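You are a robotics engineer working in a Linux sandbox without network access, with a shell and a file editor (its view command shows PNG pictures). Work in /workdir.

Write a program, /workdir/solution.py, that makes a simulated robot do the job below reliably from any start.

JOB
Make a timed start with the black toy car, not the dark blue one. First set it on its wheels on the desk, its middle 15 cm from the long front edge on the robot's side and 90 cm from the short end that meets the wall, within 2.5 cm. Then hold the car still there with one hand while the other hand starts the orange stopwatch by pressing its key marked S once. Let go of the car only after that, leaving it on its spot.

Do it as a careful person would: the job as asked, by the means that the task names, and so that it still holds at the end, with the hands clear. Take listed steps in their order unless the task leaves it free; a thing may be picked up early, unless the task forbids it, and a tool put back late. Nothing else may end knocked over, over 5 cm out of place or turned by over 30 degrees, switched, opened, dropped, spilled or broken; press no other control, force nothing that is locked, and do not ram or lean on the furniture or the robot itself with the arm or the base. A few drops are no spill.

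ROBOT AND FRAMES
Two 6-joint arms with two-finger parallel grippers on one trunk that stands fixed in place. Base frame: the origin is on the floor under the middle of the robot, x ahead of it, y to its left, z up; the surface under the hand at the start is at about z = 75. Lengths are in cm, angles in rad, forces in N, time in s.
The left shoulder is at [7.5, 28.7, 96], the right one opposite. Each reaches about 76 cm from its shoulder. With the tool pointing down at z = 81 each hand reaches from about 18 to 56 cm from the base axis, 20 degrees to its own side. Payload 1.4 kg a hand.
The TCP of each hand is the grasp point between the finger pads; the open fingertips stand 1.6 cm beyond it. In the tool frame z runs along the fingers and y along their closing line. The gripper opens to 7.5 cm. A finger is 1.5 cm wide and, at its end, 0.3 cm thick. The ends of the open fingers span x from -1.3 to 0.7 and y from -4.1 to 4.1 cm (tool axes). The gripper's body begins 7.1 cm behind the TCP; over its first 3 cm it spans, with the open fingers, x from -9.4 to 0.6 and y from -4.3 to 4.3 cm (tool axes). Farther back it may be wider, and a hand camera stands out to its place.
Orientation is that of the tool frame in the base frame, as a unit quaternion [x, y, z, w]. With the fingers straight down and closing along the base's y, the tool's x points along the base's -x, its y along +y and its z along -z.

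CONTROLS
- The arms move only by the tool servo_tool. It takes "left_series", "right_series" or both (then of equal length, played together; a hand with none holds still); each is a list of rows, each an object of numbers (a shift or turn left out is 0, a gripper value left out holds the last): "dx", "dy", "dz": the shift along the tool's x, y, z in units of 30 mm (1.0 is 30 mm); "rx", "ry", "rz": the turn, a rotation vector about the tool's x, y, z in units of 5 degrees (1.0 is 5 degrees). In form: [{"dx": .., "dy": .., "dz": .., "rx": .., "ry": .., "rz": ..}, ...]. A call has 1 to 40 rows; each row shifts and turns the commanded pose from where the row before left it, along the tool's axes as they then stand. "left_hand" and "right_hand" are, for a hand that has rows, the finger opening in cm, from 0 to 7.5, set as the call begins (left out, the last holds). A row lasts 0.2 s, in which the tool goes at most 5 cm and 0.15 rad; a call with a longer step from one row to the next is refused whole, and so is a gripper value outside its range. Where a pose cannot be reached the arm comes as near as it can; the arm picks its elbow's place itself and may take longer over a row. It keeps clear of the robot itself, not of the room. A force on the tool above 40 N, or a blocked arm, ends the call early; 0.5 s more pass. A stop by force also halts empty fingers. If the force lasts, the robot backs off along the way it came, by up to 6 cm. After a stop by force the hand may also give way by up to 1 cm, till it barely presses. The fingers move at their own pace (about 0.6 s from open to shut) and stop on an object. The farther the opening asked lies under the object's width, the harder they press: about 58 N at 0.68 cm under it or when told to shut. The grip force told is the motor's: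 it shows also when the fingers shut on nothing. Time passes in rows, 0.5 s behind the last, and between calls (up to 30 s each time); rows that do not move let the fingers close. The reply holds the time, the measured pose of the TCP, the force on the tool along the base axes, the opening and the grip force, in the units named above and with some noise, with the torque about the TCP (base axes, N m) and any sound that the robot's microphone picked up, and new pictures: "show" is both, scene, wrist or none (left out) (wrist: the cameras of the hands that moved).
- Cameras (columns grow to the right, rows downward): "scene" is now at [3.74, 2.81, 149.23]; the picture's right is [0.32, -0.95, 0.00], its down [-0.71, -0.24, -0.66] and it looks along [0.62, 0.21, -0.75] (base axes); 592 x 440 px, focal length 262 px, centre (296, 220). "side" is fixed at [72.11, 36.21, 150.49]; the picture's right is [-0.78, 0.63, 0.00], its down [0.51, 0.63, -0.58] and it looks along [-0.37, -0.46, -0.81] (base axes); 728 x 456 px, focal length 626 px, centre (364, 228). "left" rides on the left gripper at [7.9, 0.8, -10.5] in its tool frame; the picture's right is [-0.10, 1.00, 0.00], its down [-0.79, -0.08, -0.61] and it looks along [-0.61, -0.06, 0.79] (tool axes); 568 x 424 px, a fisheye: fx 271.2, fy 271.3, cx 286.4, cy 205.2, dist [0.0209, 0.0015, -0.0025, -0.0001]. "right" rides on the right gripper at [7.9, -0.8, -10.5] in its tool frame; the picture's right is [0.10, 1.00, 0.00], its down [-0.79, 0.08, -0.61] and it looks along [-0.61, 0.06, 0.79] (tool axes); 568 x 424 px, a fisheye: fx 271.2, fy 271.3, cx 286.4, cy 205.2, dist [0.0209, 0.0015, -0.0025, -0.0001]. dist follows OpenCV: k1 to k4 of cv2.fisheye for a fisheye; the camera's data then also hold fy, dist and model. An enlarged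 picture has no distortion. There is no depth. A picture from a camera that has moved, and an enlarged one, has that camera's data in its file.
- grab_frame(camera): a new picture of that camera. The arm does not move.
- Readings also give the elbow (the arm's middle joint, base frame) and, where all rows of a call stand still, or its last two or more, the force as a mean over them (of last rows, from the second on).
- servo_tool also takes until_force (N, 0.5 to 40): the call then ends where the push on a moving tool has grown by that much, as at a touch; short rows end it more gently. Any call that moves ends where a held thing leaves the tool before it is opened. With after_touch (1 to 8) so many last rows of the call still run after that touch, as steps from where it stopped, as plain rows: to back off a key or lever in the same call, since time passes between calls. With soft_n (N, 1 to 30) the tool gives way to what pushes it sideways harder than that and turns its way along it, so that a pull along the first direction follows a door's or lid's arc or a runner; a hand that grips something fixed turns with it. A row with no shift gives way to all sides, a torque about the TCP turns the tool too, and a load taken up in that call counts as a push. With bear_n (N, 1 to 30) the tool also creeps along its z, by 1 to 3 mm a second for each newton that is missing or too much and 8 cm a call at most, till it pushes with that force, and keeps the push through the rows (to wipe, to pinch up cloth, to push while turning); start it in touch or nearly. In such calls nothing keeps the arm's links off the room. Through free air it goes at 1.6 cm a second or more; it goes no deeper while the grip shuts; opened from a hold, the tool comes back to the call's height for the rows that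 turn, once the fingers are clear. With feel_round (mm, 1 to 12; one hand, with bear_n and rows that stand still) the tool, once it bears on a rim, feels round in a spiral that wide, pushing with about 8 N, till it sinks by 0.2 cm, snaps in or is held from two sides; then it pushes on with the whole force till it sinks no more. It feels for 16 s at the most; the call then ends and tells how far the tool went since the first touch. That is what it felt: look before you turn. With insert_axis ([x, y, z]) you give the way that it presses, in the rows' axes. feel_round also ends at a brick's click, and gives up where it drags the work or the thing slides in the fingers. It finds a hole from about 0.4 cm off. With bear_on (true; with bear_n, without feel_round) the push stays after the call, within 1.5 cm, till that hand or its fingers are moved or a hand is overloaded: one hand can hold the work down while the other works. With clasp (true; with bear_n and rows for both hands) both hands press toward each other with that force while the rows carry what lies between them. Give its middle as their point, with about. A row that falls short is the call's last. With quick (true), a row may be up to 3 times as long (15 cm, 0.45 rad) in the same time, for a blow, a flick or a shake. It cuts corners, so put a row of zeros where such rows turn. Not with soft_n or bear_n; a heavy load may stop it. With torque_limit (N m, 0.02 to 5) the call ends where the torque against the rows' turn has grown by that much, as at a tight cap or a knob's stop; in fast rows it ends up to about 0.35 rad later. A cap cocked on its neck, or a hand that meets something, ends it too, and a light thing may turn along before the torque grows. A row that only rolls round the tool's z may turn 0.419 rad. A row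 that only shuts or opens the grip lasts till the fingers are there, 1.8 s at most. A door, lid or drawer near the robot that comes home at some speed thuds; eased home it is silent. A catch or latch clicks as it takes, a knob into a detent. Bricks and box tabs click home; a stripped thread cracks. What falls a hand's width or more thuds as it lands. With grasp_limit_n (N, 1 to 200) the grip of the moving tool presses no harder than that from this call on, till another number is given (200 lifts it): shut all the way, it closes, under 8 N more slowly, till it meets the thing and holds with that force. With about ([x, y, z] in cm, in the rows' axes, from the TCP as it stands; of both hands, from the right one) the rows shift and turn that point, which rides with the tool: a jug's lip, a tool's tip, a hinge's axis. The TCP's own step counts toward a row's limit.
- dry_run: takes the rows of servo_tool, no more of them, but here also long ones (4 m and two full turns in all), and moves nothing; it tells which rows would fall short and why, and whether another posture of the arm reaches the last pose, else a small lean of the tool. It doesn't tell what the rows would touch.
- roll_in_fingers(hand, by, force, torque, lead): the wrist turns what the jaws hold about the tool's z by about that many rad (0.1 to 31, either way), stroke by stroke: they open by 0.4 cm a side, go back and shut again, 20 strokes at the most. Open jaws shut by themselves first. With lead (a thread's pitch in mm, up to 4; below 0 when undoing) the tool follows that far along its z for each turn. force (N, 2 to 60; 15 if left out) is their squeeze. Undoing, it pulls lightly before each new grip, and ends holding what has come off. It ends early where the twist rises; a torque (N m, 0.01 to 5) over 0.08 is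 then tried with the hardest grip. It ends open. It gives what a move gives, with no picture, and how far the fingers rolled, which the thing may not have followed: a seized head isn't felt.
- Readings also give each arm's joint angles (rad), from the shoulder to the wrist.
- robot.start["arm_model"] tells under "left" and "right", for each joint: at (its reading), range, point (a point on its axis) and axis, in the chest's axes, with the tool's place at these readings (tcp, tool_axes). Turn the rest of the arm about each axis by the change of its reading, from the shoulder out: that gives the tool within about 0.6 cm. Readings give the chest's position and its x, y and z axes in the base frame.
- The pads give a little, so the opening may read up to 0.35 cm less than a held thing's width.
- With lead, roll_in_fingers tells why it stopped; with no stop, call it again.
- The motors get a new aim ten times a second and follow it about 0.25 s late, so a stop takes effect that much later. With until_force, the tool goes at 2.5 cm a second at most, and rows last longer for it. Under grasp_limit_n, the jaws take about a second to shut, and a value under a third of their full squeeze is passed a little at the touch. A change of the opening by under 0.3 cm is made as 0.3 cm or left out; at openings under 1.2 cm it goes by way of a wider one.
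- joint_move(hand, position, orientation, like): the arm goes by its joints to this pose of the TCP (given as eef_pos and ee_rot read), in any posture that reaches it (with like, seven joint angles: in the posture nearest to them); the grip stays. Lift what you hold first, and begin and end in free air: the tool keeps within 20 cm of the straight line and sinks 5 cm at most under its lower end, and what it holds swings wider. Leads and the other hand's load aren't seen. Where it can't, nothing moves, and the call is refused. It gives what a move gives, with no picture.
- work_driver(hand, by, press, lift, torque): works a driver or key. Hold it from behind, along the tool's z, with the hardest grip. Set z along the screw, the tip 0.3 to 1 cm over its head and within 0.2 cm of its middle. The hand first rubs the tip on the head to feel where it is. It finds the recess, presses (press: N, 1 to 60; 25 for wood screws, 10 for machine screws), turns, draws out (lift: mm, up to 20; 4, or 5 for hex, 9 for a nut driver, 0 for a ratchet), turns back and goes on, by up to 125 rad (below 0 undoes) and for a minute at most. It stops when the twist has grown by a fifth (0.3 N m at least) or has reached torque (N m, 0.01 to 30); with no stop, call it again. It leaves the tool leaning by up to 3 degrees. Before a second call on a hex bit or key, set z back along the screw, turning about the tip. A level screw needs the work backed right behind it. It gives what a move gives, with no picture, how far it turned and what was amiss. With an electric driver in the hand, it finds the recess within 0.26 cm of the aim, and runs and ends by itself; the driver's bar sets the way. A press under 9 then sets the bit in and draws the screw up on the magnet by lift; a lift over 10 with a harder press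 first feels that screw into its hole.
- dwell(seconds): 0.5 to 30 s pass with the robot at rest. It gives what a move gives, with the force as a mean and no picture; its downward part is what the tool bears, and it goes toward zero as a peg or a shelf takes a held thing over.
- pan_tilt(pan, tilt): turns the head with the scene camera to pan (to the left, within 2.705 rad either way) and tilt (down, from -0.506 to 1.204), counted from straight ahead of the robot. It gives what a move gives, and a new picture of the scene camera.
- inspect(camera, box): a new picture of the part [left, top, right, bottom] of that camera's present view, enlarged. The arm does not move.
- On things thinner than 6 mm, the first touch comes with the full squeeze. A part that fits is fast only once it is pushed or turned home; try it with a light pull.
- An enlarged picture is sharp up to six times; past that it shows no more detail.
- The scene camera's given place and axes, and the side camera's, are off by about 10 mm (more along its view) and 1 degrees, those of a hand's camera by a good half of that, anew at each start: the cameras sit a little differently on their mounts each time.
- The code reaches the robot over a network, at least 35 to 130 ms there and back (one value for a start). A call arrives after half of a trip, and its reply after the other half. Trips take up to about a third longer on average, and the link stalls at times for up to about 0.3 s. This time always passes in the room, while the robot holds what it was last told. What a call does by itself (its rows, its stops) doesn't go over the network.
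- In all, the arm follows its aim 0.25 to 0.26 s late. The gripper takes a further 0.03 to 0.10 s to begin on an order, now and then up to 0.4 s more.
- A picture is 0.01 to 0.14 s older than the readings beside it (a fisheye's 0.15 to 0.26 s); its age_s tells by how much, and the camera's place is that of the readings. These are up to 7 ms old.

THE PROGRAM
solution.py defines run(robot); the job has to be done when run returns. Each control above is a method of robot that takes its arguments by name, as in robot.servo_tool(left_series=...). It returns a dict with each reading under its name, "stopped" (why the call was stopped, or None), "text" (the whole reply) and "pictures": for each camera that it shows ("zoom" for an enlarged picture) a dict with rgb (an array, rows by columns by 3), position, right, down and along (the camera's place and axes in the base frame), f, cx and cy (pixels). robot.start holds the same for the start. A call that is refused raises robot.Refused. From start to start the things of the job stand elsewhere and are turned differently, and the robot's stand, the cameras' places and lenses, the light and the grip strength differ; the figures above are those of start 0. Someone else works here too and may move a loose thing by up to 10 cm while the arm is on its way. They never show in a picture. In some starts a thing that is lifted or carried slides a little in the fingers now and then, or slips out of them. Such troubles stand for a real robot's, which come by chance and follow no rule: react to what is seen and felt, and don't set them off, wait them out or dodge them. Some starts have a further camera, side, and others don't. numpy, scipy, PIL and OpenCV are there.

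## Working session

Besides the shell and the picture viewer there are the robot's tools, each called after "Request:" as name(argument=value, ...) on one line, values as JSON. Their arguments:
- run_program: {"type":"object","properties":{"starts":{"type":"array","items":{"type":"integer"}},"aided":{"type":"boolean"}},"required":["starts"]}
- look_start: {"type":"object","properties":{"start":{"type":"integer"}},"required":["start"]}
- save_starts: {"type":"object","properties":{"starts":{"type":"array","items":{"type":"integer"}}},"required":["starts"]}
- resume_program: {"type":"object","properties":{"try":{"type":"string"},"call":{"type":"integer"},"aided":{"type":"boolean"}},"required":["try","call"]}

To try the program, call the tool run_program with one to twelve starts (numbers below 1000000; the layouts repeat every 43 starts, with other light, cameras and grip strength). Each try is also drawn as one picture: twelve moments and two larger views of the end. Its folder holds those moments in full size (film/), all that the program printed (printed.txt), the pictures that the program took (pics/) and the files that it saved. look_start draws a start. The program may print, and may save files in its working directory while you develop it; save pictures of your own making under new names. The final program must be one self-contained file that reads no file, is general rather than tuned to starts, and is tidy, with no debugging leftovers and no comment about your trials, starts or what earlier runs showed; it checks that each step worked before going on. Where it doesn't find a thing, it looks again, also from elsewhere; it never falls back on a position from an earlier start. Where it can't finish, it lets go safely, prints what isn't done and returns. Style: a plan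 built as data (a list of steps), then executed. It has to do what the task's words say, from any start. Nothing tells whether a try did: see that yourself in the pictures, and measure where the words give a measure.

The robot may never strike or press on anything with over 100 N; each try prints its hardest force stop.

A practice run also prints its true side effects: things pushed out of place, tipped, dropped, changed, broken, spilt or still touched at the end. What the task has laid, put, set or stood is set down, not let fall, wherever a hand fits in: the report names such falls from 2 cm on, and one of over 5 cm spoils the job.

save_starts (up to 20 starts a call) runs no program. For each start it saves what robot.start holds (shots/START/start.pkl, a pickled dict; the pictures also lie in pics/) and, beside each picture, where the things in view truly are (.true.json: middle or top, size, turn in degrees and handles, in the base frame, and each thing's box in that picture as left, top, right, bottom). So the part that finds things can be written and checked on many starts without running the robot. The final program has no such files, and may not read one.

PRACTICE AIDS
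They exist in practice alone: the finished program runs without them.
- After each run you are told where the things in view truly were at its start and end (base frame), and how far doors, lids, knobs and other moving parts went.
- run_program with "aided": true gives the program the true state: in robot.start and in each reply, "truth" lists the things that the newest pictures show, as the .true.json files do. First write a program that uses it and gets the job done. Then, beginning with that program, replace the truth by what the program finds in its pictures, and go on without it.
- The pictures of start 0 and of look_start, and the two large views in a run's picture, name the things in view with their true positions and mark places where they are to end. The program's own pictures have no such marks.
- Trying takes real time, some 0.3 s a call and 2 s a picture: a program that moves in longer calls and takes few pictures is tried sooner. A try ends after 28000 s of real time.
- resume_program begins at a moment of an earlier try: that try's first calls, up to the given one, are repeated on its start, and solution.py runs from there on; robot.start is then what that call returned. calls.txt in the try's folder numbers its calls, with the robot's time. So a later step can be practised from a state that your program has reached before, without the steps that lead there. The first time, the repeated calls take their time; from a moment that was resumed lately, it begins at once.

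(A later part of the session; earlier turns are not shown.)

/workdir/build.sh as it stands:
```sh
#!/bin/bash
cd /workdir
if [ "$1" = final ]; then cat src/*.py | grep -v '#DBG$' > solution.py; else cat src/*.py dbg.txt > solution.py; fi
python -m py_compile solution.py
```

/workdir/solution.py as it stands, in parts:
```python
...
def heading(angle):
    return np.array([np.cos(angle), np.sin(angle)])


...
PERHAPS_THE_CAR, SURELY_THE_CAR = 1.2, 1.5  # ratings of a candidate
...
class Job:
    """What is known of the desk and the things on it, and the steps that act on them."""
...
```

```bash
cd /workdir && cat src/c_map.py src/d_things.py src/e_clutter.py
```

```text
# ---------------------------------------------------------------- a map of the wood grain

def bare_desk(view):
    """Pixels that show neither a dark thing nor the rim of one."""
    red = blur(view.rgb[..., 0], 1.0)
    dark = (red < 0.5 * np.percentile(red, 75)).astype(np.uint8)
    return cv2.dilate(cv2.morphologyEx(dark, cv2.MORPH_OPEN, disc(2)), disc(3)) == 0


def grain(view, points, usable):
    """The fine pattern of the desk at these points with its contrast evened out, and where it holds."""
    shade = np.log(view.rgb.astype(np.float32) @ np.float32([0.5, 1.0, 0.5]) + 20)
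    washed_out = blur(view.rgb[..., 1] > 251, 2.0) > 0.5
    values, seen = view.sample(points, np.dstack([shade, usable & ~washed_out]))
    valid = (seen & (values[..., 1] > 0.99)).astype(np.float32)

    def mean(image, sigma):
        return blur(image * valid, sigma) / (blur(valid, sigma) + 1e-6)

    band = mean(values[..., 0], 0.8) - mean(values[..., 0], 5.0)
    return band / np.sqrt(mean(band ** 2, 5.0) + 0.008 ** 2) * valid, valid


class GrainMap:
    """The desk top as the head camera sees it; a hand camera finds its own place on it."""

    PATCH = 18  # half a patch, in cells

    def __init__(self, views, low, high):
        self.grid = Grid(low, high, 0.1)
        self.points = self.grid.points()
        total, self.weight = np.zeros((2,) + self.grid.shape, np.float32)
        for view in views:
            pattern, valid = grain(view, self.points, bare_desk(view))
            weight = valid * blur(valid, 6.0) ** 4
            total += pattern * weight
            self.weight += weight
        self.pattern = total / (self.weight + 1e-3)

    def _correlate(self, view, usable, search):
        """Desk points in a view and, for each, how well it fits the map at each shift."""
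        half, span = self.PATCH, int(round(search / self.grid.cell))
        foot = self.grid.index(view.place).astype(int)
        low = np.clip(foot - 300, span, np.array(self.grid.shape) - span - 4 * half)
        high = np.clip(foot + 300, low + 4 * half, np.array(self.grid.shape) - span)
        pattern, valid = grain(view, self.points[low[0]:high[0], low[1]:high[1]], usable)
        cover = cv2.blur(valid * (self.weight[low[0]:high[0], low[1]:high[1]] > 0.01), (2 * half + 1,) * 2)
        spots, scores = [], []
        for i in range(half, len(valid) - half, 20):
            for j in range(half, valid.shape[1] - half, 20):
                if cover[i, j] > 0.7:
                    a, b = low + [i, j]
                    area = self.pattern[a - half - span:a + half + span + 1, b - half - span:b + half + span + 1]
                    patch = pattern[i - half:i + half + 1, j - half:j + half + 1]
                    scores.append(cv2.matchTemplate(area, patch, cv2.TM_CCORR) / patch.size)
                    spots.append(self.points[a, b])
        return np.array(spots), np.array(scores)

    @staticmethod
    def _motion(view, spots, spread):
        """How the desk points of a view shift with each column of spread."""
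        pixels = view.project(spots)
        return np.stack([(view.nudged(1e-2 * c).hit(pixels) - spots)[:, :2] / 1e-2 for c in spread.T], -1)

    def _vote(self, view, usable, spread, search, rng):
        """The change of the camera's pose that most patches agree on."""
        spots, scores = self._correlate(view, usable, search)
        if len(spots) < 8:
            return np.zeros(6)
        count, span = len(spots), scores.shape[1] // 2
        motion = self._motion(view, spots, spread) / self.grid.cell
        flat = scores.reshape(count, -1)
        shifts = np.column_stack(np.unravel_index(flat.argmax(1), scores.shape[1:])) - span
        votes = ndimage.maximum_filter(np.maximum(scores, 0), (1, 3, 5)) / (flat.std(1)[:, None, None] + 0.02)
        votes = votes ** 2
        chance = votes.max((1, 2)).astype(float) ** 2 + 1e-9
        picks = rng.choice(count, (2500, 3), p=chance / chance.sum())
        a, b = motion[picks].reshape(-1, 6, 6), shifts[picks].reshape(-1, 6, 1)
        trials = np.linalg.solve(a.transpose(0, 2, 1) @ a + 2 * np.eye(6), a.transpose(0, 2, 1) @ b)[..., 0]
        for scatter in (1.0, 0.6, 0.4, 0.0):
            at = np.rint(trials @ motion.reshape(-1, 6).T).astype(int).reshape(-1, count, 2) + span
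            inside = np.all((at >= 0) & (at <= 2 * span), -1)
            at = np.clip(at, 0, 2 * span)
            merit = (votes[np.arange(count), at[..., 0], at[..., 1]] * inside).sum(1) - (trials ** 2).sum(1)
            best = trials[np.argsort(-merit)[:10]]
            rows = motion.reshape(-1, 6)
            jitter = np.linalg.cholesky(np.linalg.inv(rows.T @ rows / count + np.eye(6)))
            trials = np.vstack([best, np.repeat(best, 80, 0) + scatter * rng.normal(size=(800, 6)) @ jitter.T])
        return best[0]

    def _polish(self, view, usable, spread, so_far):
        """A least-squares step from the nearest peaks; also how well the view fits."""
        spots, scores = self._correlate(view, usable, 0.5)
        if len(spots) < 8:
            return np.zeros(6), 0.0
        motion = self._motion(view, spots, spread) / self.grid.cell
        index = np.arange(len(spots))
        steps = np.arange(-4, 5)
        near = scores[:, 1:-1, 1:-1] - 0.004 * (steps[:, None] ** 2 + steps ** 2)
        i, j = np.array(np.unravel_index(near.reshape(len(spots), -1).argmax(1), (9, 9))) + 1

        def s(di, dj):
            return scores[index, i + di, j + dj].astype(float)

        slope = np.column_stack([s(1, 0) - s(-1, 0), s(0, 1) - s(0, -1)]) / 2
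        cross = (s(1, -1) + s(-1, 1) - s(1, 1) - s(-1, -1)) / 4
        curve = np.stack([2 * s(0, 0) - s(1, 0) - s(-1, 0), cross, cross, 2 * s(0, 0) - s(0, 1) - s(0, -1)], -1)
        sharpness, axes = np.linalg.eigh(curve.reshape(-1, 2, 2))
        sharpness, axes = np.maximum(sharpness, 1e-4), axes.transpose(0, 2, 1)
        shift = np.einsum("nij,nj->ni", axes, np.column_stack([i, j]) - 5.0)
        shift += np.clip(np.einsum("nij,nj->ni", axes, slope) / sharpness, -2, 2)
        trust = 6 * np.sqrt(sharpness * np.clip((s(0, 0)[:, None] - 0.12) / 0.3, 0, 1))
        a, b = (axes @ motion * trust[..., None]).reshape(-1, 6), (shift * trust).ravel()
        step = np.zeros(6)
        for _ in range(6):
            w = np.repeat(1 / (1 + ((a @ step - b) ** 2).reshape(-1, 2).sum(1)), 2)
            normal = a.T @ (a * w[:, None]) + np.eye(6)
            step = np.linalg.solve(normal, a.T @ (w * b) - so_far)
        return step, float(scores[:, 5, 5].sum() / np.sqrt(len(spots)))

    def locate(self, view, usable, spread):
        """The view with its camera where it truly is, or None. spread's columns are its likely errors."""
        rng = np.random.default_rng(0)
        below = view.hit(view.centre[None] - [0, 60])
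        search = float(np.clip(3 * np.linalg.norm(self._motion(view, below, spread)[0], axis=1).max(), 1.5, 7))
        best = (None, 0.0)
        for attempt in range(10):
            x = rng.normal(size=6) * (0.0 if attempt == 0 else 0.8)
            for reach, share in ((search, 1.0), (1.2, 0.5)):
                x += share * self._vote(view.nudged(spread @ x), usable, spread * share, reach, rng)
            for _ in range(5):
                step, fit = self._polish(view.nudged(spread @ x), usable, spread, x)
                x += step
                if fit < 0.8 or np.abs(spread @ step)[3:].max() < 0.02:
                    break
            best = max(best, (x, fit), key=MERIT)
            if fit > 2.6:
                break
        x, fit = best
        self.dbg = fit, attempt  #DBG
        return view.nudged(spread @ x) if fit > 1.8 else None


# ---------------------------------------------------------------- the car and the stopwatch

def both_sides(points):
    return np.array([(x, side * y, z) for x, y, z in points for side in (1, -1)])


CAR_LENGTH, CAR_WIDTH, CAR_HEIGHT = 7.6, 3.0, 1.97
CAR_BODY = both_sides([(-3.8, 1.25, 0.45), (-3.7, 1.15, 1.25), (-2.3, 1.5, 0.2), (-2.3, 1.45, 1.3), (2.4, 1.5, 0.2),
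                       (2.2, 1.45, 1.25), (3.3, 1.35, 0.4), (3.3, 1.25, 1.05), (3.8, 0.95, 0.45), (3.8, 0.9, 0.85)])
CAR_CABIN = both_sides([(-2.2, 1.3, 1.35), (-1.0, 1.0, 1.93), (0.3, 1.0, 1.93), (1.6, 1.3, 1.3)])
BLUE_PAINT = 0.17  # fit_car rates the dark blue car above this
WATCH_FACE = 1.67
KEY_S = np.array([1.2, -1.8, 1.9])  # right of the key marked 0, below the display
DISPLAY_MIDDLE, DISPLAY_HALF = np.array([0.0, 1.4]), np.array([2.22, 0.92])


def climb(merit, start, steps):
    """The nearby pose with the highest merit."""
    simplex = np.vstack([start, start + np.diag(steps)])
    found = minimize(lambda p: -merit(p), start, method="Nelder-Mead",
                     options=dict(initial_simplex=simplex, xatol=0.005, fatol=1e-5, maxfev=250))
    return found.x, -found.fun


def outline(view, hulls):
    """The pixels that these convex solids cover."""
    mask = np.zeros(view.rgb.shape[:2], np.uint8)
    for hull in hulls:
        pixels = np.rint(np.clip(view.project(hull), -2000, 2000) * 16).astype(np.int32)
        cv2.fillConvexPoly(mask, cv2.convexHull(pixels), 1, shift=4)
    return mask


def car_outline(view, pose):
    return outline(view, [placed(CAR_BODY, pose), placed(CAR_CABIN, pose)])


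def rounded_box(points, half, radius):
    """Signed distance from a rounded rectangle."""
    q = np.abs(points) - half + radius
    return np.linalg.norm(np.maximum(q, 0), axis=-1) + np.minimum(q.max(-1), 0) - radius


def turned_cells(reach, cell, yaw):
    """A square kernel's cells, in the axes of a thing turned by yaw."""
    n = int(reach / cell)
    return (np.moveaxis(np.indices((2 * n + 1,) * 2), 0, -1) - n) * cell @ turn(yaw * UP)[:2, :2]


def fit_car(view, guess, usable=None):
    """The car's pose near a guess, how well its outline fits (0 to 1) and how blue its paint is."""
    usable = np.ones(view.rgb.shape[:2], bool) if usable is None else usable
    rough = car_outline(view, guess)
    size = np.sqrt(rough.sum())
    around = (cv2.dilate(rough, disc(size / 3 + 1)) > rough) & usable
    if (rough * usable).sum() < 150 or around.sum() < 150:
        return guess, 0.0, 0.0
    rgb = blur(view.rgb, 0.7)
    wood = np.percentile(rgb[around], 65, axis=0)
    warmth = (rgb[..., 0] - rgb[..., 2]) / (rgb.sum(-1) + 40)
    wood_warmth = (wood[0] - wood[2]) / (wood.sum() + 40)
    dark = np.clip((0.62 - rgb[..., 0] / wood[0]) / 0.24, 0, 1)
    brown = np.clip((warmth / max(wood_warmth, 0.14) - 0.3) / 0.4, 0, 1)
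    brown *= np.clip((rgb[..., 0] / wood[0] - 0.16) / 0.16, 0, 1)
    matt = blur(brown * around, size / 4) / (blur(np.maximum(brown, 1 - dark) * around, size / 4) + 1e-3)
    shine = (1 - dark) * (1 - brown) * (0.7 * matt ** 2 - 0.1)
    evidence = (dark * (1 - brown) - brown * (1 - 0.8 * dark) + shine) * usable

    def merit(pose):
        return cv2.sumElems(evidence * car_outline(view, pose))[0] / size ** 2

    pose = climb(merit, guess, [0.8, 0.8, 0.2])[0]
    pose = max((climb(merit, pose + [0, 0, flip], [0.2, 0.2, 0.05]) for flip in (0, np.pi)), key=MERIT)[0]
    inside = car_outline(view, pose)
    ring = (cv2.dilate(inside, disc(size / 4 + 2)) > cv2.dilate(inside, disc(size / 12 + 1))) & usable
    inside = (inside > 0) & usable
    if inside.sum() < 100 or ring.sum() < 100:
        return guess, 0.0, 0.0
    black = dark * (1 - brown)
    quality = min(1.0, 2.2 * black[inside].mean()) - (brown * (1 - dark))[inside].mean() - 1.5 * black[ring].mean()
    paint = inside & (outline(view, [placed(CAR_CABIN, pose)]) == 0) & (dark > 0.8)
    tint = (rgb[..., 2] - rgb[..., 1]) / (rgb[..., 2] + rgb[..., 1] + 20)
    return pose, float(quality), float(np.percentile(tint[paint], 85)) if paint.any() else 0.0


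def watch_pattern(points):
    """1 on the stopwatch's orange face, 0 on its rim, display and keys; and what belongs to it at all."""
    keys = np.linalg.norm(np.stack([np.abs(points[..., 0]), points[..., 1]], -1) - KEY_S[:2], axis=-1) - 0.75
    face = rounded_box(points, [2.8, 3.65], 1.6)
    depth = np.minimum.reduce([-face, keys, rounded_box(points - DISPLAY_MIDDLE, DISPLAY_HALF, 0.05)])
    return np.clip(0.5 + depth / 0.2, 0, 1).astype(np.float32), face < 0.2


def orange(view):
    rgb = view.rgb.astype(np.float32)
    return (rgb[..., 0] - (rgb[..., 1] + rgb[..., 2]) / 2) / (rgb[..., 0] + 60)


def fit_watch(view, guess, usable=None):
    """The stopwatch's pose near a guess and how well its face fits (a correlation)."""
    cells = turned_cells(4.2, 0.08, 0.0)
    pattern, own = watch_pattern(cells)
    points = np.column_stack([cells[own], np.full(own.sum(), WATCH_FACE)])[None]
    usable = np.ones(view.rgb.shape[:2]) if usable is None else usable
    layers = np.dstack([blur(orange(view), 0.8), usable]).astype(np.float32)

    def merit(pose):
        values, seen = view.sample(placed(points, pose), layers)
        seen = seen[0] & (values[0, :, 1] > 0.5)
        if seen.mean() < 0.5 or values[0, seen, 0].std() < 1e-4:
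            return -1.0
        return np.corrcoef(values[0, seen, 0], pattern[own][seen])[0, 1]

    return climb(merit, climb(merit, guess, [0.4, 0.4, 0.1])[0], [0.1, 0.1, 0.03])


def find_watch(view, grid, usable=None):
    """The best match for the stopwatch anywhere in a view."""
    values, seen = view.sample(grid.points(WATCH_FACE), blur(orange(view), 1.0))
    values = values * seen
    best = (-1.0, None)
    for yaw in np.arange(0, 2 * np.pi, np.pi / 18):
        pattern, own = watch_pattern(turned_cells(4.6, grid.cell, yaw))
        mean = np.float32(own / own.sum())
        kernel = (pattern - pattern[own].mean()) / pattern[own].std() * mean
        variance = cv2.filter2D(values ** 2, -1, mean) - cv2.filter2D(values, -1, mean) ** 2
        score = cv2.filter2D(values, -1, kernel) / np.sqrt(np.maximum(variance, 0) + 0.02 ** 2) * seen
        if score.max() > best[0]:
            best = (score.max(), np.r_[grid.xy(np.unravel_index(score.argmax(), score.shape)), yaw])
    return fit_watch(view, best[1], usable)


def digits_change(earlier, later, pose):
    """Whether the stopwatch's display differs between two pictures from the same place."""
    points = placed(Grid(DISPLAY_MIDDLE - 0.9 * DISPLAY_HALF, DISPLAY_MIDDLE + 0.9 * DISPLAY_HALF, 0.04)
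                    .points(WATCH_FACE - DESK_Z), pose)
    a, b = (blur(view.sample(points)[0].mean(-1), 1.2) for view in (earlier, later))
    a, b = a - blur(a, 10), b - blur(b, 10)
    change = np.abs(a - b)
    note("digits", change.max(), np.median(change), a.std())  #DBG
    return change.max() > max(12 * np.median(change), 1.2 * a.std(), 6)


# ---------------------------------------------------------------- what else lies on the desk

class Clutter:
    """The things that hide the desk from a camera, and how high they may stand."""

    def __init__(self, views, low, high, usable=None):
        self.grid = Grid(low, high, 0.2)
        self.eye = views[0].place
        marked, self.dark, self.seen = np.zeros((3,) + self.grid.shape, bool)
        for view in views:
            rgb, seen = view.sample(self.grid.points(), cv2.medianBlur(view.rgb, 7))
            if usable is not None:
                seen &= view.sample(self.grid.points(), usable)[0] > 0.5
            if not seen.any():
                continue
            shade = np.log(rgb + 25)
            step = ndimage.morphological_gradient(shade, (3, 3, 1)).max(-1)
            edges = ndimage.binary_propagation(step > 0.22, mask=step > 0.13)
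            self.dark |= seen & (rgb[..., 0] < 0.42 * np.percentile(rgb[seen, 0], 60))
            self.seen |= seen
            marked |= edges & ndimage.binary_erosion(seen)
        solid = ndimage.binary_fill_holes(cv2.morphologyEx(np.uint8(marked | self.dark), cv2.MORPH_CLOSE, disc(2)))
        self.covered = cv2.morphologyEx(np.uint8(solid), cv2.MORPH_OPEN, disc(3))
        self.height = self.gap = None

    def _behind(self, points):
        """The desk places that these points hide."""
        return self.eye[:2] + (points - self.eye)[..., :2] * (DESK_Z - self.eye[2]) / (points - self.eye)[..., 2:]

    def _read(self, layer, xy):
        index = np.clip(np.rint(self.grid.index(xy)).astype(int), 0, np.array(self.grid.shape) - 1)
        return layer[index[..., 0], index[..., 1]]

    def car_candidates(self):
        """Scores and rough poses of dark things with the car's size, the likeliest first."""
        yaws, scores = np.arange(0, np.pi, np.pi / 18), []
        covered, dark = np.float32(self.covered | ~self.seen), np.float32(self.dark)
        for yaw in yaws:
            gap = rounded_box(turned_cells(7, self.grid.cell, yaw), [CAR_LENGTH / 2, CAR_WIDTH / 2 + 0.3], 0.6)
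            inside, ring = np.float32(gap < 0), np.float32((gap > 1.0) & (gap < 1.8))
            inside, ring = inside / inside.sum(), ring / ring.sum()
            scores.append(cv2.filter2D(covered, -1, 0.4 * inside - ring)
                          + np.minimum(cv2.filter2D(dark, -1, inside), 0.55))
        best, which = np.max(scores, 0), np.argmax(scores, 0)
        peaks = np.argwhere((best == ndimage.maximum_filter(best, int(7 / self.grid.cell))) & (best > 0.45))
        shrink = 1 - CAR_HEIGHT / 3 / (self.eye[2] - DESK_Z)
        found = []
        for i, j in sorted(peaks, key=lambda p: -best[tuple(p)]):
            xy = self.eye[:2] + (self.grid.xy([i, j]) - self.eye[:2]) * shrink
            if all(distance(xy, pose[:2]) > 3 for _, pose in found):
                found.append((float(best[i, j]), np.r_[xy, yaws[which[i, j]]]))
        return found

    def measure(self, car):
        """Works out heights and free room, leaving the car itself out."""
        own = np.zeros(self.grid.shape, np.uint8)
        cells = self.grid.index(self._behind(placed(np.vstack([CAR_BODY, CAR_CABIN]), car)))
        cv2.fillConvexPoly(own, cv2.convexHull(np.rint(cells[:, ::-1]).astype(np.int32)), 1)
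        others = cv2.morphologyEx(self.covered & (1 - cv2.dilate(own, disc(6))), cv2.MORPH_OPEN, disc(4)) > 0
        self.height, standing = np.zeros(self.grid.shape), np.ones(self.grid.shape, bool)
        for level in np.arange(0.5, 20):
            standing &= self._read(others, self._behind(self.grid.points(level)))
            self.height += standing
        self.gap = ndimage.distance_transform_edt(self.height < 2) * self.grid.cell

    def room(self, xy):
        """The distance to the nearest thing."""
        return self._read(self.gap, xy)

    def top(self, xy, radius):
        """How high things may stand within radius of these places."""
        ring = np.array([r * radius * heading(a) for r in (0.5, 1) for a in np.arange(8) * np.pi / 4] + [(0, 0)])
        return self._read(self.height, np.asarray(xy)[..., None, :2] + ring).max(-1)

    def intrusion(self, points):
        """How deep a set of points may reach into things."""
        return np.maximum(DESK_Z + self.top(points, 2.0) + 1.0 - points[..., 2], 0).max(-1)


class Route:
    """The cheapest ways over the desk to any of the goal cells."""

    STEPS = np.array([(i, j) for i in (-1, 0, 1) for j in (-1, 0, 1) if i or j])

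    def __init__(self, grid, goal, room, effort=1.0):
        self.grid = grid
        self.toll = effort * (1 + 40 * np.clip(1 - room / 3.0, 0, None) ** 2)
        self.cost = np.pad(np.where(goal, 0.0, np.inf), 1, constant_values=np.inf)
        inner, before = self.cost[1:-1, 1:-1], None
        while not np.array_equal(inner, before):
            before = inner.copy()
            for step in self.STEPS:
                beside = np.roll(self.cost, -step, (0, 1))[1:-1, 1:-1]
                np.minimum(inner, beside + self.toll * np.linalg.norm(step), out=inner)

    def ahead(self, xy, stride):
        """The place one stride farther along the way, and whether it is a goal."""
        cell = np.clip(np.rint(self.grid.index(xy)).astype(int), 0, np.array(self.grid.shape) - 1)
        if not np.isfinite(self.cost[tuple(cell + 1)]):
            raise Unfinished("there is no way for the car")
        while self.cost[tuple(cell + 1)] > 0 and distance(self.grid.xy(cell), xy[:2]) < stride:
            onward = self.cost[tuple((cell + 1 + self.STEPS).T)]
            cell = cell + self.STEPS[np.argmin(onward + self.toll[tuple(cell)] * np.linalg.norm(self.STEPS, axis=1))]
        return self.grid.xy(cell), self.cost[tuple(cell + 1)] == 0
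```

```bash
cd /workdir && tail -8 src/b_desk.py && cat > fault.txt <<'E'

_F=Counter()
_pc=Job.pick_car; _pw=Job.pick_watch
def _pick_car(j,cl,view=None,free=None):
    _F['pc']+=1
    return (None,PERHAPS_THE_CAR) if _F['pc']==1 else _pc(j,cl,view,free)
def _pick_watch(j,views,free=None):
    _F['pw']+=1
    return None if _F['pw']==1 else _pw(views,free)
Job.pick_car=_pick_car; Job.pick_watch=_pick_watch
E
./build.sh && cat fault.txt >> solution.py && python -m py_compile solution.py && echo ok
```

```text
        gap = np.concatenate(list(self._gaps(p).values()))
        return np.r_[np.sign(gap) * scale * np.sqrt(np.log1p((gap / scale) ** 2)),
                     p[:3] / 0.017, p[3:6], (p[9:] - [DESK_DEPTH, DESK_LENGTH]) / 0.3]

    def measure(self, xy):
        """Distances from the front edge and from the wall end."""
        d = np.asarray(xy)[..., :2] - self.corner
        return np.stack([d @ heading(self.yaw), d @ heading(self.yaw - np.pi / 2)], -1)
ok
```

Request:
run_program(starts=[25,27,29], aided=true)

```text
start 25: the program crashed; ended at 32 s after 16 calls; force stops 0; side effects: none; picture: runs/017_start25/film.png
truly, at the start (base frame, cm): black toy car middle [68.1, -6.9, 76.2], turned -62.0 degrees; oak desk middle [62.9, -8.5, 37.5], turned 0.0 degrees; stopwatch start-stop key middle [41.2, 13.2, 76.8], slid to -0.0 (shut 0.0, open 0.2); stopwatch reset key middle [38.8, 13.2, 76.8], slid to -0.0 (shut 0.0, open 0.2); microphone mute key middle [56.8, 15.5, 92.5], slid to -0.0 (shut 0.0, open 0.2); stopwatch middle [40.0, 15.0, 75.8], turned 0.0 degrees; microphone head middle [56.8, 15.5, 87.0], turned to -0.0 degrees (shut 0.0, open 35.0); desk microphone middle [56.8, 15.5, 80.0], turned 0.0 degrees; kit leaflet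 middle [58.6, 31.0, 75.1], its own corners [[53.0, 23.9, 75.0], [63.5, 23.3, 75.1], [64.2, 38.1, 75.0], [53.7, 38.7, 75.0]], 100% lying open; portable drive middle [56.2, -8.7, 76.1], turned 79.0 degrees; soft measuring tape middle [35.5, -44.2, 75.7], its own corners [[32.2, -43.9, 75.1], [35.4, -73.0, 75.0], [36.9, -73.2, 75.0], [32.2, -43.9, 76.7]], 57% lying open; blue toy car middle [58.1, 1.3, 76.2], turned -101.0 degrees; top right desk drawer middle [47.3, 15.5, 61.4], slid to 0.0 (shut 0.0, open 40.0); white bottle cap middle [67.5, 10.0, 76.0], turned 0.0 degrees; microphone cord middle [71.8, 19.5, 78.1]; phone home key middle [66.2, 40.0, 76.1], slid to -0.0 (shut 0.0, open 0.2)
truly, at the end (base frame, cm): black toy car middle [68.1, -6.9, 76.2], turned -62.0 degrees; oak desk middle [62.9, -8.5, 37.5], turned 0.0 degrees; stopwatch start-stop key middle [41.2, 13.2, 76.8], slid to -0.0 (shut 0.0, open 0.2); soft measuring tape middle [35.5, -44.2, 75.7], its own corners [[32.2, -43.9, 75.1], [35.4, -73.0, 75.0], [36.9, -73.2, 75.0], [32.2, -43.9, 76.7]], 57% lying open; pen middle [32.5, -64.0, 75.5], turned 82.0 degrees; thread middle [47.6, -54.8, 74.8]; stopwatch middle [40.0, 15.0, 75.8], turned 0.0 degrees; stopwatch reset key middle [38.8, 13.2, 76.8], slid to -0.0 (shut 0.0, open 0.2)
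truly, parts that move: stopwatch start-stop key slides from 0 (shut) to 2 (open) mm: -0 at the start, -0 to -0 on the way, -0 at the end; stopwatch reset key slides from 0 (shut) to 2 (open) mm: -0 at the start, -0 to -0 on the way, -0 at the end; microphone mute key slides from 0 (shut) to 2 (open) mm: -0 at the start, -0 to -0 on the way, -0 at the end; microphone head turns from 0 (shut) to 35 (open) degrees: -0 at the start, -0 to -0 on the way, -0 at the end; top right desk drawer slides from 0 (shut) to 400 (open) mm: 0 at the start, 0 to 0 on the way, 0 at the end; phone home key slides from 0 (shut) to 2 (open) mm: -0 at the start, -0 to -0 on the way, -0 at the end
Traceback (most recent call last):
  File "solution.py", line 1370, in run
    step.act(job)
    ~~~~~~~~^^^^^
  File "solution.py", line 1010, in find_things
    dbg_things(self)  #DBG
    ~~~~~~~~~~^^^^^^
  File "solution.py", line 1405, in dbg_things
    note('car',j.car,_true('black toy car'),'watch',j.watch,_true('stopwatch'))
                     ~~~~~^^^^^^^^^^^^^^^^^
  File "solution.py", line 1403, in _true
    return np.r_[_G['job'].desk.point(p[0]-cor[0],cor[1]-p[1]),p[2]]
                 ^^^^^^^^^^^^^^^^^^^^
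AttributeError: 'Desk' object has no attribute 'point'. Did you mean: 'mount'?

start 27: the program crashed; ended at 56 s after 22 calls; force stops 0; side effects: none; picture: runs/017_start27/film.png
truly, at the start (base frame, cm): black toy car middle [72.0, -8.8, 76.2], turned -62.0 degrees; oak desk middle [62.9, -8.5, 37.5], turned 0.0 degrees; stopwatch start-stop key middle [41.2, 13.2, 76.8], slid to -0.0 (shut 0.0, open 0.2); stopwatch reset key middle [38.8, 13.2, 76.8], slid to -0.0 (shut 0.0, open 0.2); stopwatch middle [40.0, 15.0, 75.8], turned 0.0 degrees; microphone mute key middle [56.8, 15.5, 92.5], slid to -0.0 (shut 0.0, open 0.2); microphone head middle [56.8, 15.5, 87.0], turned to -0.0 degrees (shut 0.0, open 35.0); desk microphone middle [56.8, 15.5, 80.0], turned 0.0 degrees; blue toy car middle [58.1, 1.3, 76.2], turned -101.0 degrees; blue car rear left wheel middle [59.5, 3.3, 75.6], turned to 2.1 degrees (shut 0.0, open 360.0); blue car front left wheel middle [58.6, -1.2, 75.6], turned to 2.1 degrees (shut 0.0, open 360.0); portable drive middle [56.2, -8.7, 76.1], turned 79.0 degrees; top right desk drawer middle [47.3, 15.5, 61.4], slid to 0.0 (shut 0.0, open 40.0); soft measuring tape middle [35.5, -44.2, 75.7], its own corners [[32.2, -43.9, 75.1], [35.4, -73.0, 75.0], [36.9, -73.2, 75.0], [32.2, -43.9, 76.7]], 57% lying open; kit leaflet middle [58.6, 31.0, 75.1], its own corners [[53.0, 23.9, 75.0], [63.5, 23.3, 75.1], [64.2, 38.1, 75.0], [53.7, 38.7, 75.0]], 100% lying open; white bottle cap middle [67.5, 10.0, 76.0], turned 0.0 degrees
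truly, at the end (base frame, cm): black toy car middle [72.0, -8.8, 76.2], turned -62.0 degrees; oak desk middle [62.9, -8.5, 37.5], turned 0.0 degrees; stopwatch start-stop key middle [41.2, 13.2, 76.8], slid to -0.0 (shut 0.0, open 0.2); soft measuring tape middle [35.5, -44.2, 75.7], its own corners [[32.2, -43.9, 75.1], [35.4, -73.0, 75.0], [36.9, -73.2, 75.0], [32.2, -43.9, 76.7]], 57% lying open; pen middle [32.5, -64.0, 75.5], turned 82.0 degrees; thread middle [47.6, -54.8, 74.8]; stopwatch middle [40.0, 15.0, 75.8], turned 0.0 degrees; stopwatch reset key middle [38.8, 13.2, 76.8], slid to -0.0 (shut 0.0, open 0.2)
truly, parts that move: stopwatch start-stop key slides from 0 (shut) to 2 (open) mm: -0 at the start, -0 to -0 on the way, -0 at the end; stopwatch reset key slides from 0 (shut) to 2 (open) mm: -0 at the start, -0 to -0 on the way, -0 at the end; microphone mute key slides from 0 (shut) to 2 (open) mm: -0 at the start, -0 to -0 on the way, -0 at the end; microphone head turns from 0 (shut) to 35 (open) degrees: -0 at the start, -0 to -0 on the way, -0 at the end; blue car rear left wheel turns from 0 (shut) to 360 (open) degrees: 2.1 at the start, 2.1 to 2.1 on the way, 2.1 at the end; blue car front left wheel turns from 0 (shut) to 360 (open) degrees: 2.1 at the start, 2.1 to 2.1 on the way, 2.1 at the end; top right desk drawer slides from 0 (shut) to 400 (open) mm: 0 at the start, 0 to 0 on the way, 0 at the end; phone home key slides from 0 (shut) to 2 (open) mm: -0 at the start, -0 to -0 on the way, -0 at the end
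Traceback (most recent call last):
  File "solution.py", line 1370, in run
    step.act(job)
    ~~~~~~~~^^^^^
  File "solution.py", line 1010, in find_things
    dbg_things(self)  #DBG
    ~~~~~~~~~~^^^^^^
  File "solution.py", line 1405, in dbg_things
    note('car',j.car,_true('black toy car'),'watch',j.watch,_true('stopwatch'))
                     ~~~~~^^^^^^^^^^^^^^^^^
  File "solution.py", line 1403, in _true
    return np.r_[_G['job'].desk.point(p[0]-cor[0],cor[1]-p[1]),p[2]]
                 ^^^^^^^^^^^^^^^^^^^^
AttributeError: 'Desk' object has no attribute 'point'. Did you mean: 'mount'?

start 29: the program crashed; ended at 69 s after 25 calls; force stops 0; side effects: none; picture: runs/017_start29/film.png
truly, at the start (base frame, cm): black toy car middle [67.3, -20.6, 76.2], turned -62.0 degrees; oak desk middle [62.9, -8.5, 37.5], turned 0.0 degrees; stopwatch start-stop key middle [41.2, 13.2, 76.8], slid to -0.0 (shut 0.0, open 0.2); stopwatch reset key middle [38.8, 13.2, 76.8], slid to -0.0 (shut 0.0, open 0.2); stopwatch middle [40.0, 15.0, 75.8], turned 0.0 degrees; microphone mute key middle [56.8, 15.5, 92.5], slid to -0.0 (shut 0.0, open 0.2); microphone head middle [56.8, 15.5, 87.0], turned to -0.0 degrees (shut 0.0, open 35.0); portable drive middle [56.2, -8.7, 76.1], turned 79.0 degrees; desk microphone middle [56.8, 15.5, 80.0], turned 0.0 degrees; soft measuring tape middle [35.5, -44.2, 75.7], its own corners [[32.2, -43.9, 75.1], [35.4, -73.0, 75.0], [36.9, -73.2, 75.0], [32.2, -43.9, 76.7]], 57% lying open; blue toy car middle [58.1, 1.3, 76.2], turned -101.0 degrees; blue car front left wheel middle [58.6, -1.2, 75.6], turned to 2.1 degrees (shut 0.0, open 360.0); top right desk drawer middle [47.3, 15.5, 61.4], slid to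 0.0 (shut 0.0, open 40.0); kit leaflet middle [58.6, 31.0, 75.1], its own corners [[53.0, 23.9, 75.0], [63.5, 23.3, 75.1], [64.2, 38.1, 75.0], [53.7, 38.7, 75.0]], 100% lying open; white bottle cap middle [67.5, 10.0, 76.0], turned 0.0 degrees; clay tub lid middle [64.3, -45.0, 81.4], turned 0.0 degrees
truly, at the end (base frame, cm): black toy car middle [67.3, -20.6, 76.2], turned -62.0 degrees; oak desk middle [62.9, -8.5, 37.5], turned 0.0 degrees; stopwatch start-stop key middle [41.2, 13.2, 76.8], slid to -0.0 (shut 0.0, open 0.2); soft measuring tape middle [35.5, -44.2, 75.7], its own corners [[32.2, -43.9, 75.1], [35.4, -73.0, 75.0], [36.9, -73.2, 75.0], [32.2, -43.9, 76.7]], 57% lying open; pen middle [32.5, -64.0, 75.5], turned 82.0 degrees; thread middle [47.6, -54.8, 74.8]; stopwatch middle [40.0, 15.0, 75.8], turned 0.0 degrees; stopwatch reset key middle [38.8, 13.2, 76.8], slid to -0.0 (shut 0.0, open 0.2)
truly, parts that move: stopwatch start-stop key slides from 0 (shut) to 2 (open) mm: -0 at the start, -0 to -0 on the way, -0 at the end; stopwatch reset key slides from 0 (shut) to 2 (open) mm: -0 at the start, -0 to -0 on the way, -0 at the end; microphone mute key slides from 0 (shut) to 2 (open) mm: -0 at the start, -0 to -0 on the way, -0 at the end; microphone head turns from 0 (shut) to 35 (open) degrees: -0 at the start, -0 to -0 on the way, -0 at the end; blue car front left wheel turns from 0 (shut) to 360 (open) degrees: 2.1 at the start, 2.1 to 2.1 on the way, 2.1 at the end; top right desk drawer slides from 0 (shut) to 400 (open) mm: 0 at the start, 0 to 0 on the way, 0 at the end; phone home key slides from 0 (shut) to 2 (open) mm: -0 at the start, -0 to -0 on the way, -0 at the end
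Traceback (most recent call last):
  File "solution.py", line 1370, in run
    step.act(job)
    ~~~~~~~~^^^^^
  File "solution.py", line 1010, in find_things
    dbg_things(self)  #DBG
    ~~~~~~~~~~^^^^^^
  File "solution.py", line 1405, in dbg_things
    note('car',j.car,_true('black toy car'),'watch',j.watch,_true('stopwatch'))
                     ~~~~~^^^^^^^^^^^^^^^^^
  File "solution.py", line 1403, in _true
    return np.r_[_G['job'].desk.point(p[0]-cor[0],cor[1]-p[1]),p[2]]
                 ^^^^^^^^^^^^^^^^^^^^
AttributeError: 'Desk' object has no attribute 'point'. Did you mean: 'mount'?
```

```bash
cd /workdir && python - <<'E'
s=open('dbg.txt').read()
s+="\nDesk.point=lambda d,a,b: d.corner+a*heading(d.yaw)+b*heading(d.yaw-np.pi/2)\n"
open('dbg.txt','w').write(s)
E
cat dbg.txt | cut -c1-180; for s in 25 27 29; do echo "# $s"; cat runs/017_start$s/out.txt 2>/dev/null | cut -c1-150 | tail -20; done; ./build.sh && cat fault.txt >> solution.py && python -m py_compile solution.py && echo ok
```

```text
import pickle, traceback
np.set_printoptions(precision=2,suppress=True,linewidth=200)
_f=open('out.txt','w'); _G=dict(T={},calls=[],ims=[],job=None,views=[])
def note(*a):
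    _f.write(' '.join(map(str,a))+'\n');_f.flush()
def dbg_call(c,a,r):
    for t in r.get('truth') or []: _G['T'][t['name']]=t
    _G['calls'].append((c,{k:v for k,v in r.items()}))
    if c=='servo_tool':
        x=[l for l in r['text'].splitlines() if not l.startswith(('left','right','chest','head','clock'))]
        if r['stopped'] or x: note('   text',r['stopped'],x)
def dbg_desk(j):
    _G['job']=j; note('desk',j.desk.spot,np.degrees(j.desk.yaw),j.desk.dbg[0])
def _true(n):
    T=_G['T']
    if n not in T or 'oak desk' not in T: return np.full(3,np.nan)
    cor=np.array(T['oak desk']['centre'][:2])+[-37.85,91.5]; p=T[n]['centre']
    return np.r_[_G['job'].desk.point(p[0]-cor[0],cor[1]-p[1]),p[2]]
def dbg_things(j):
    note('car',j.car,_true('black toy car'),'watch',j.watch,_true('stopwatch'))
def dbg_look(h,m):
    note(' look',h.name[0],'fit %.1f/%d'%m.dbg[:2],'pinch',h.where(PINCH),'cmd',h.command[0]-h._read()[0],np.degrees(turn_vector(h.command[1]@h._read()[1].T)).round(1),'F',h.rig.re
def _keep(im,h,v,label):
    c=v.project(h.where([0.5,0,1.5])); im=cv2.getRectSubPix(im,(300,240),(float(round(c[0]))+.5,float(round(c[1]))-19.5))
    cv2.putText(im,'%d %s'%(len(_G['ims']),label),(2,14),0,.5,(255,0,0),2); _G['ims'].append(im)
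def dbg_car(j,h,v,free,p,q,b):
    t=_true('black toy car'); T=_G['T'].get('black toy car',{})
    note('   car#%d'%len(_G['ims']),p[:2],'%.0f'%np.degrees(p[2]),'q%.2f b%.2f'%(q,b),*(['err',p[:2]-t[:2],'z',t[2],T.get('yaw'),T.get('tilt')] if T else []))
    im=v.rgb.copy(); o=car_outline(v,p); im[o>cv2.erode(o,disc(1))]=(0,255,0); f=np.uint8(free); im[f>cv2.erode(f,disc(1))]=(255,255,0)
    _keep(im,h,v,'q%.2f'%q); _G['views'].append((vars(v),free,j.car.copy(),np.r_[t[:2],np.radians(T.get('yaw',0))+j.desk.yaw]))
def dbg_watch(j,h,v,free,p,q):
    note('   watch#%d'%len(_G['ims']),p,'q%.2f'%q,'keyerr',(placed(KEY_S,p)-_true('stopwatch start-stop key'))[:2],'tip-key',h.where(PRESSING_POINT)-placed(KEY_S,p))
    im=v.rgb.copy()
    for x in (placed(KEY_S,p),h.where(PRESSING_POINT)): cv2.circle(im,tuple(int(round(a)) for a in v.project(x)),2,(0,255,0),-1)
    _keep(im,h,v,'q%.2f'%q); 
def dbg_press(j,h):
    for F in (0.9,0.4,0.4,0.4,0.5,0.5):
        h._follow([(h.command[0]-F*UP,h.command[1])],0.3); j.see_watch(h); note('PRESS',F,_G['T'].get('stopwatch start-stop key',{}).get('now'))
def dbg_display(j):
    for i in range(2):
        j.see_watch(j.presser); j.rig.call('dwell',seconds=1)
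def dbg_end(j):
    note('END',j.rig.readings['clock'],len(_G['calls']))
    pickle.dump(_G['calls'],open('log.pkl','wb')); pickle.dump(_G['views'],open('views.pkl','wb')); pickle.dump(_G['ims'],open('ims.pkl','wb'))

Desk.point=lambda d,a,b: d.corner+a*heading(d.yaw)+b*heading(d.yaw-np.pi/2)
# 25
== clear_hands 0.0
== survey_desk 6.5
desk [40.15 -6.75] 0.062001659187831 {'front': 1009, 'wall': 244, 'back': 703, 'free': 191}
== find_things 14.0
 look l fit 8.0/0 pinch [45.77  8.73 97.92] cmd [ 0.06 -0.05 -0.42] [ 0.9  0.3 -0.3] F [-3.9, 3.5, -2.7]
candidate [68.63 -6.93  5.24] s0.89 q0.99 b0.08
# 27
== survey_desk 6.8
desk [39.92 -6.57] 0.024828708308066116 {'front': 1026, 'wall': 265, 'back': 742, 'free': 184}
== find_things 14.5
 look l fit 2.9/0 pinch [45.23  8.79 97.63] cmd [ 0.16 -0.17 -0.26] [ 0.8  0.2 -0.6] F [-4.4, 5.0, -2.9]
candidate [55.86 15.59  4.57] s0.66 q0.55 b0.07
candidate [85.57 29.14  1.78] s0.51 q-0.01 b0.08
 look l fit 7.5/0 pinch [44.82 30.74 97.65] cmd [ 0.4  -0.01 -0.06] [ 0.3 -0.3 -0. ] F [-5.8, 2.1, -2.4]
candidate [56.5  -5.54  0.97] s0.72 q0.36 b0.12
candidate [67.   40.45  1.56] s0.65 q0.62 b0.04
candidate [56.05 16.36  0.99] s0.59 q0.60 b0.07
candidate [69.55  1.17  0.81] s0.53 q0.14 b0.03
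candidate [73.61 40.28  4.24] s0.50 q0.21 b0.06
candidate [69.96  0.42  4.21] s0.50 q0.31 b0.03
 look r fit 6.6/0 pinch [45.66 -7.58 97.06] cmd [ 0.22  0.08 -0.16] [-0.7  0.1  0.5] F [-4.6, -6.2, -2.3]
candidate [72.42 -8.83  2.03] s0.74 q0.89 b0.10
candidate [56.66 15.12 -0.64] s0.65 q0.58 b0.07
candidate [62.88 24.58  4.18] s0.58 q0.40 b0.04
candidate [55.24 -5.94  4.45] s0.57 q0.38 b0.07
candidate [55.13 -5.84  4.5 ] s0.50 q0.44 b0.07
candidate [57.36 -4.52  6.32] s0.49 q0.46 b0.07
# 29
candidate [ 55.95 -13.76   6.06] s0.48 q0.69 b0.04
candidate [ 67.85 -20.6    5.25] s0.47 q0.54 b0.04
candidate [ 76.27 -36.75   3.16] s0.45 q0.67 b-0.02
 look l fit 7.0/0 pinch [45.19 30.68 98.33] cmd [ 0.3  -0.   -0.15] [ 0.5 -0.1 -0.1] F [2.8, -0.5, 0.0]
candidate [56.21 16.46  1.03] s0.64 q0.54 b0.06
candidate [67.39 40.46  1.69] s0.56 q0.60 b0.03
candidate [69.75  0.85  0.89] s0.55 q0.18 b0.01
candidate [68.98 41.24  2.65] s0.54 q0.15 b0.03
candidate [67.57  3.6   3.12] s0.53 q0.06 b0.01
candidate [57.13 -5.06  0.66] s0.46 q0.52 b0.16
candidate [ 75.57 -14.37   3.09] s0.46 q0.71 b-0.02
 look r fit 8.6/0 pinch [45.28 -7.86 97.24] cmd [-0.02 -0.03 -0.21] [-0.6 -0.1  0.5] F [-5.4, -4.8, -2.7]
candidate [57.94  0.26  4.49] s0.62 q0.59 b0.23
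candidate [56.85 14.63  0.01] s0.61 q0.51 b0.08
candidate [ 67.54 -20.43   5.17] s0.61 q0.78 b0.05
candidate [61.4  23.28  5.3 ] s0.49 q0.57 b0.05
 look r fit 8.8/0 pinch [ 44.89 -30.25  97.16] cmd [0.25 0.05 0.  ] [-0.4  0.   0.2] F [-5.3, -1.2, -2.4]
candidate [ 55.91 -12.86   6.07] s0.65 q0.74 b0.07
candidate [57.07 -5.57  5.32] s0.62 q0.14 b0.07
candidate [ 67.44 -20.12   2.03] s0.59 q0.99 b0.09
ok
```

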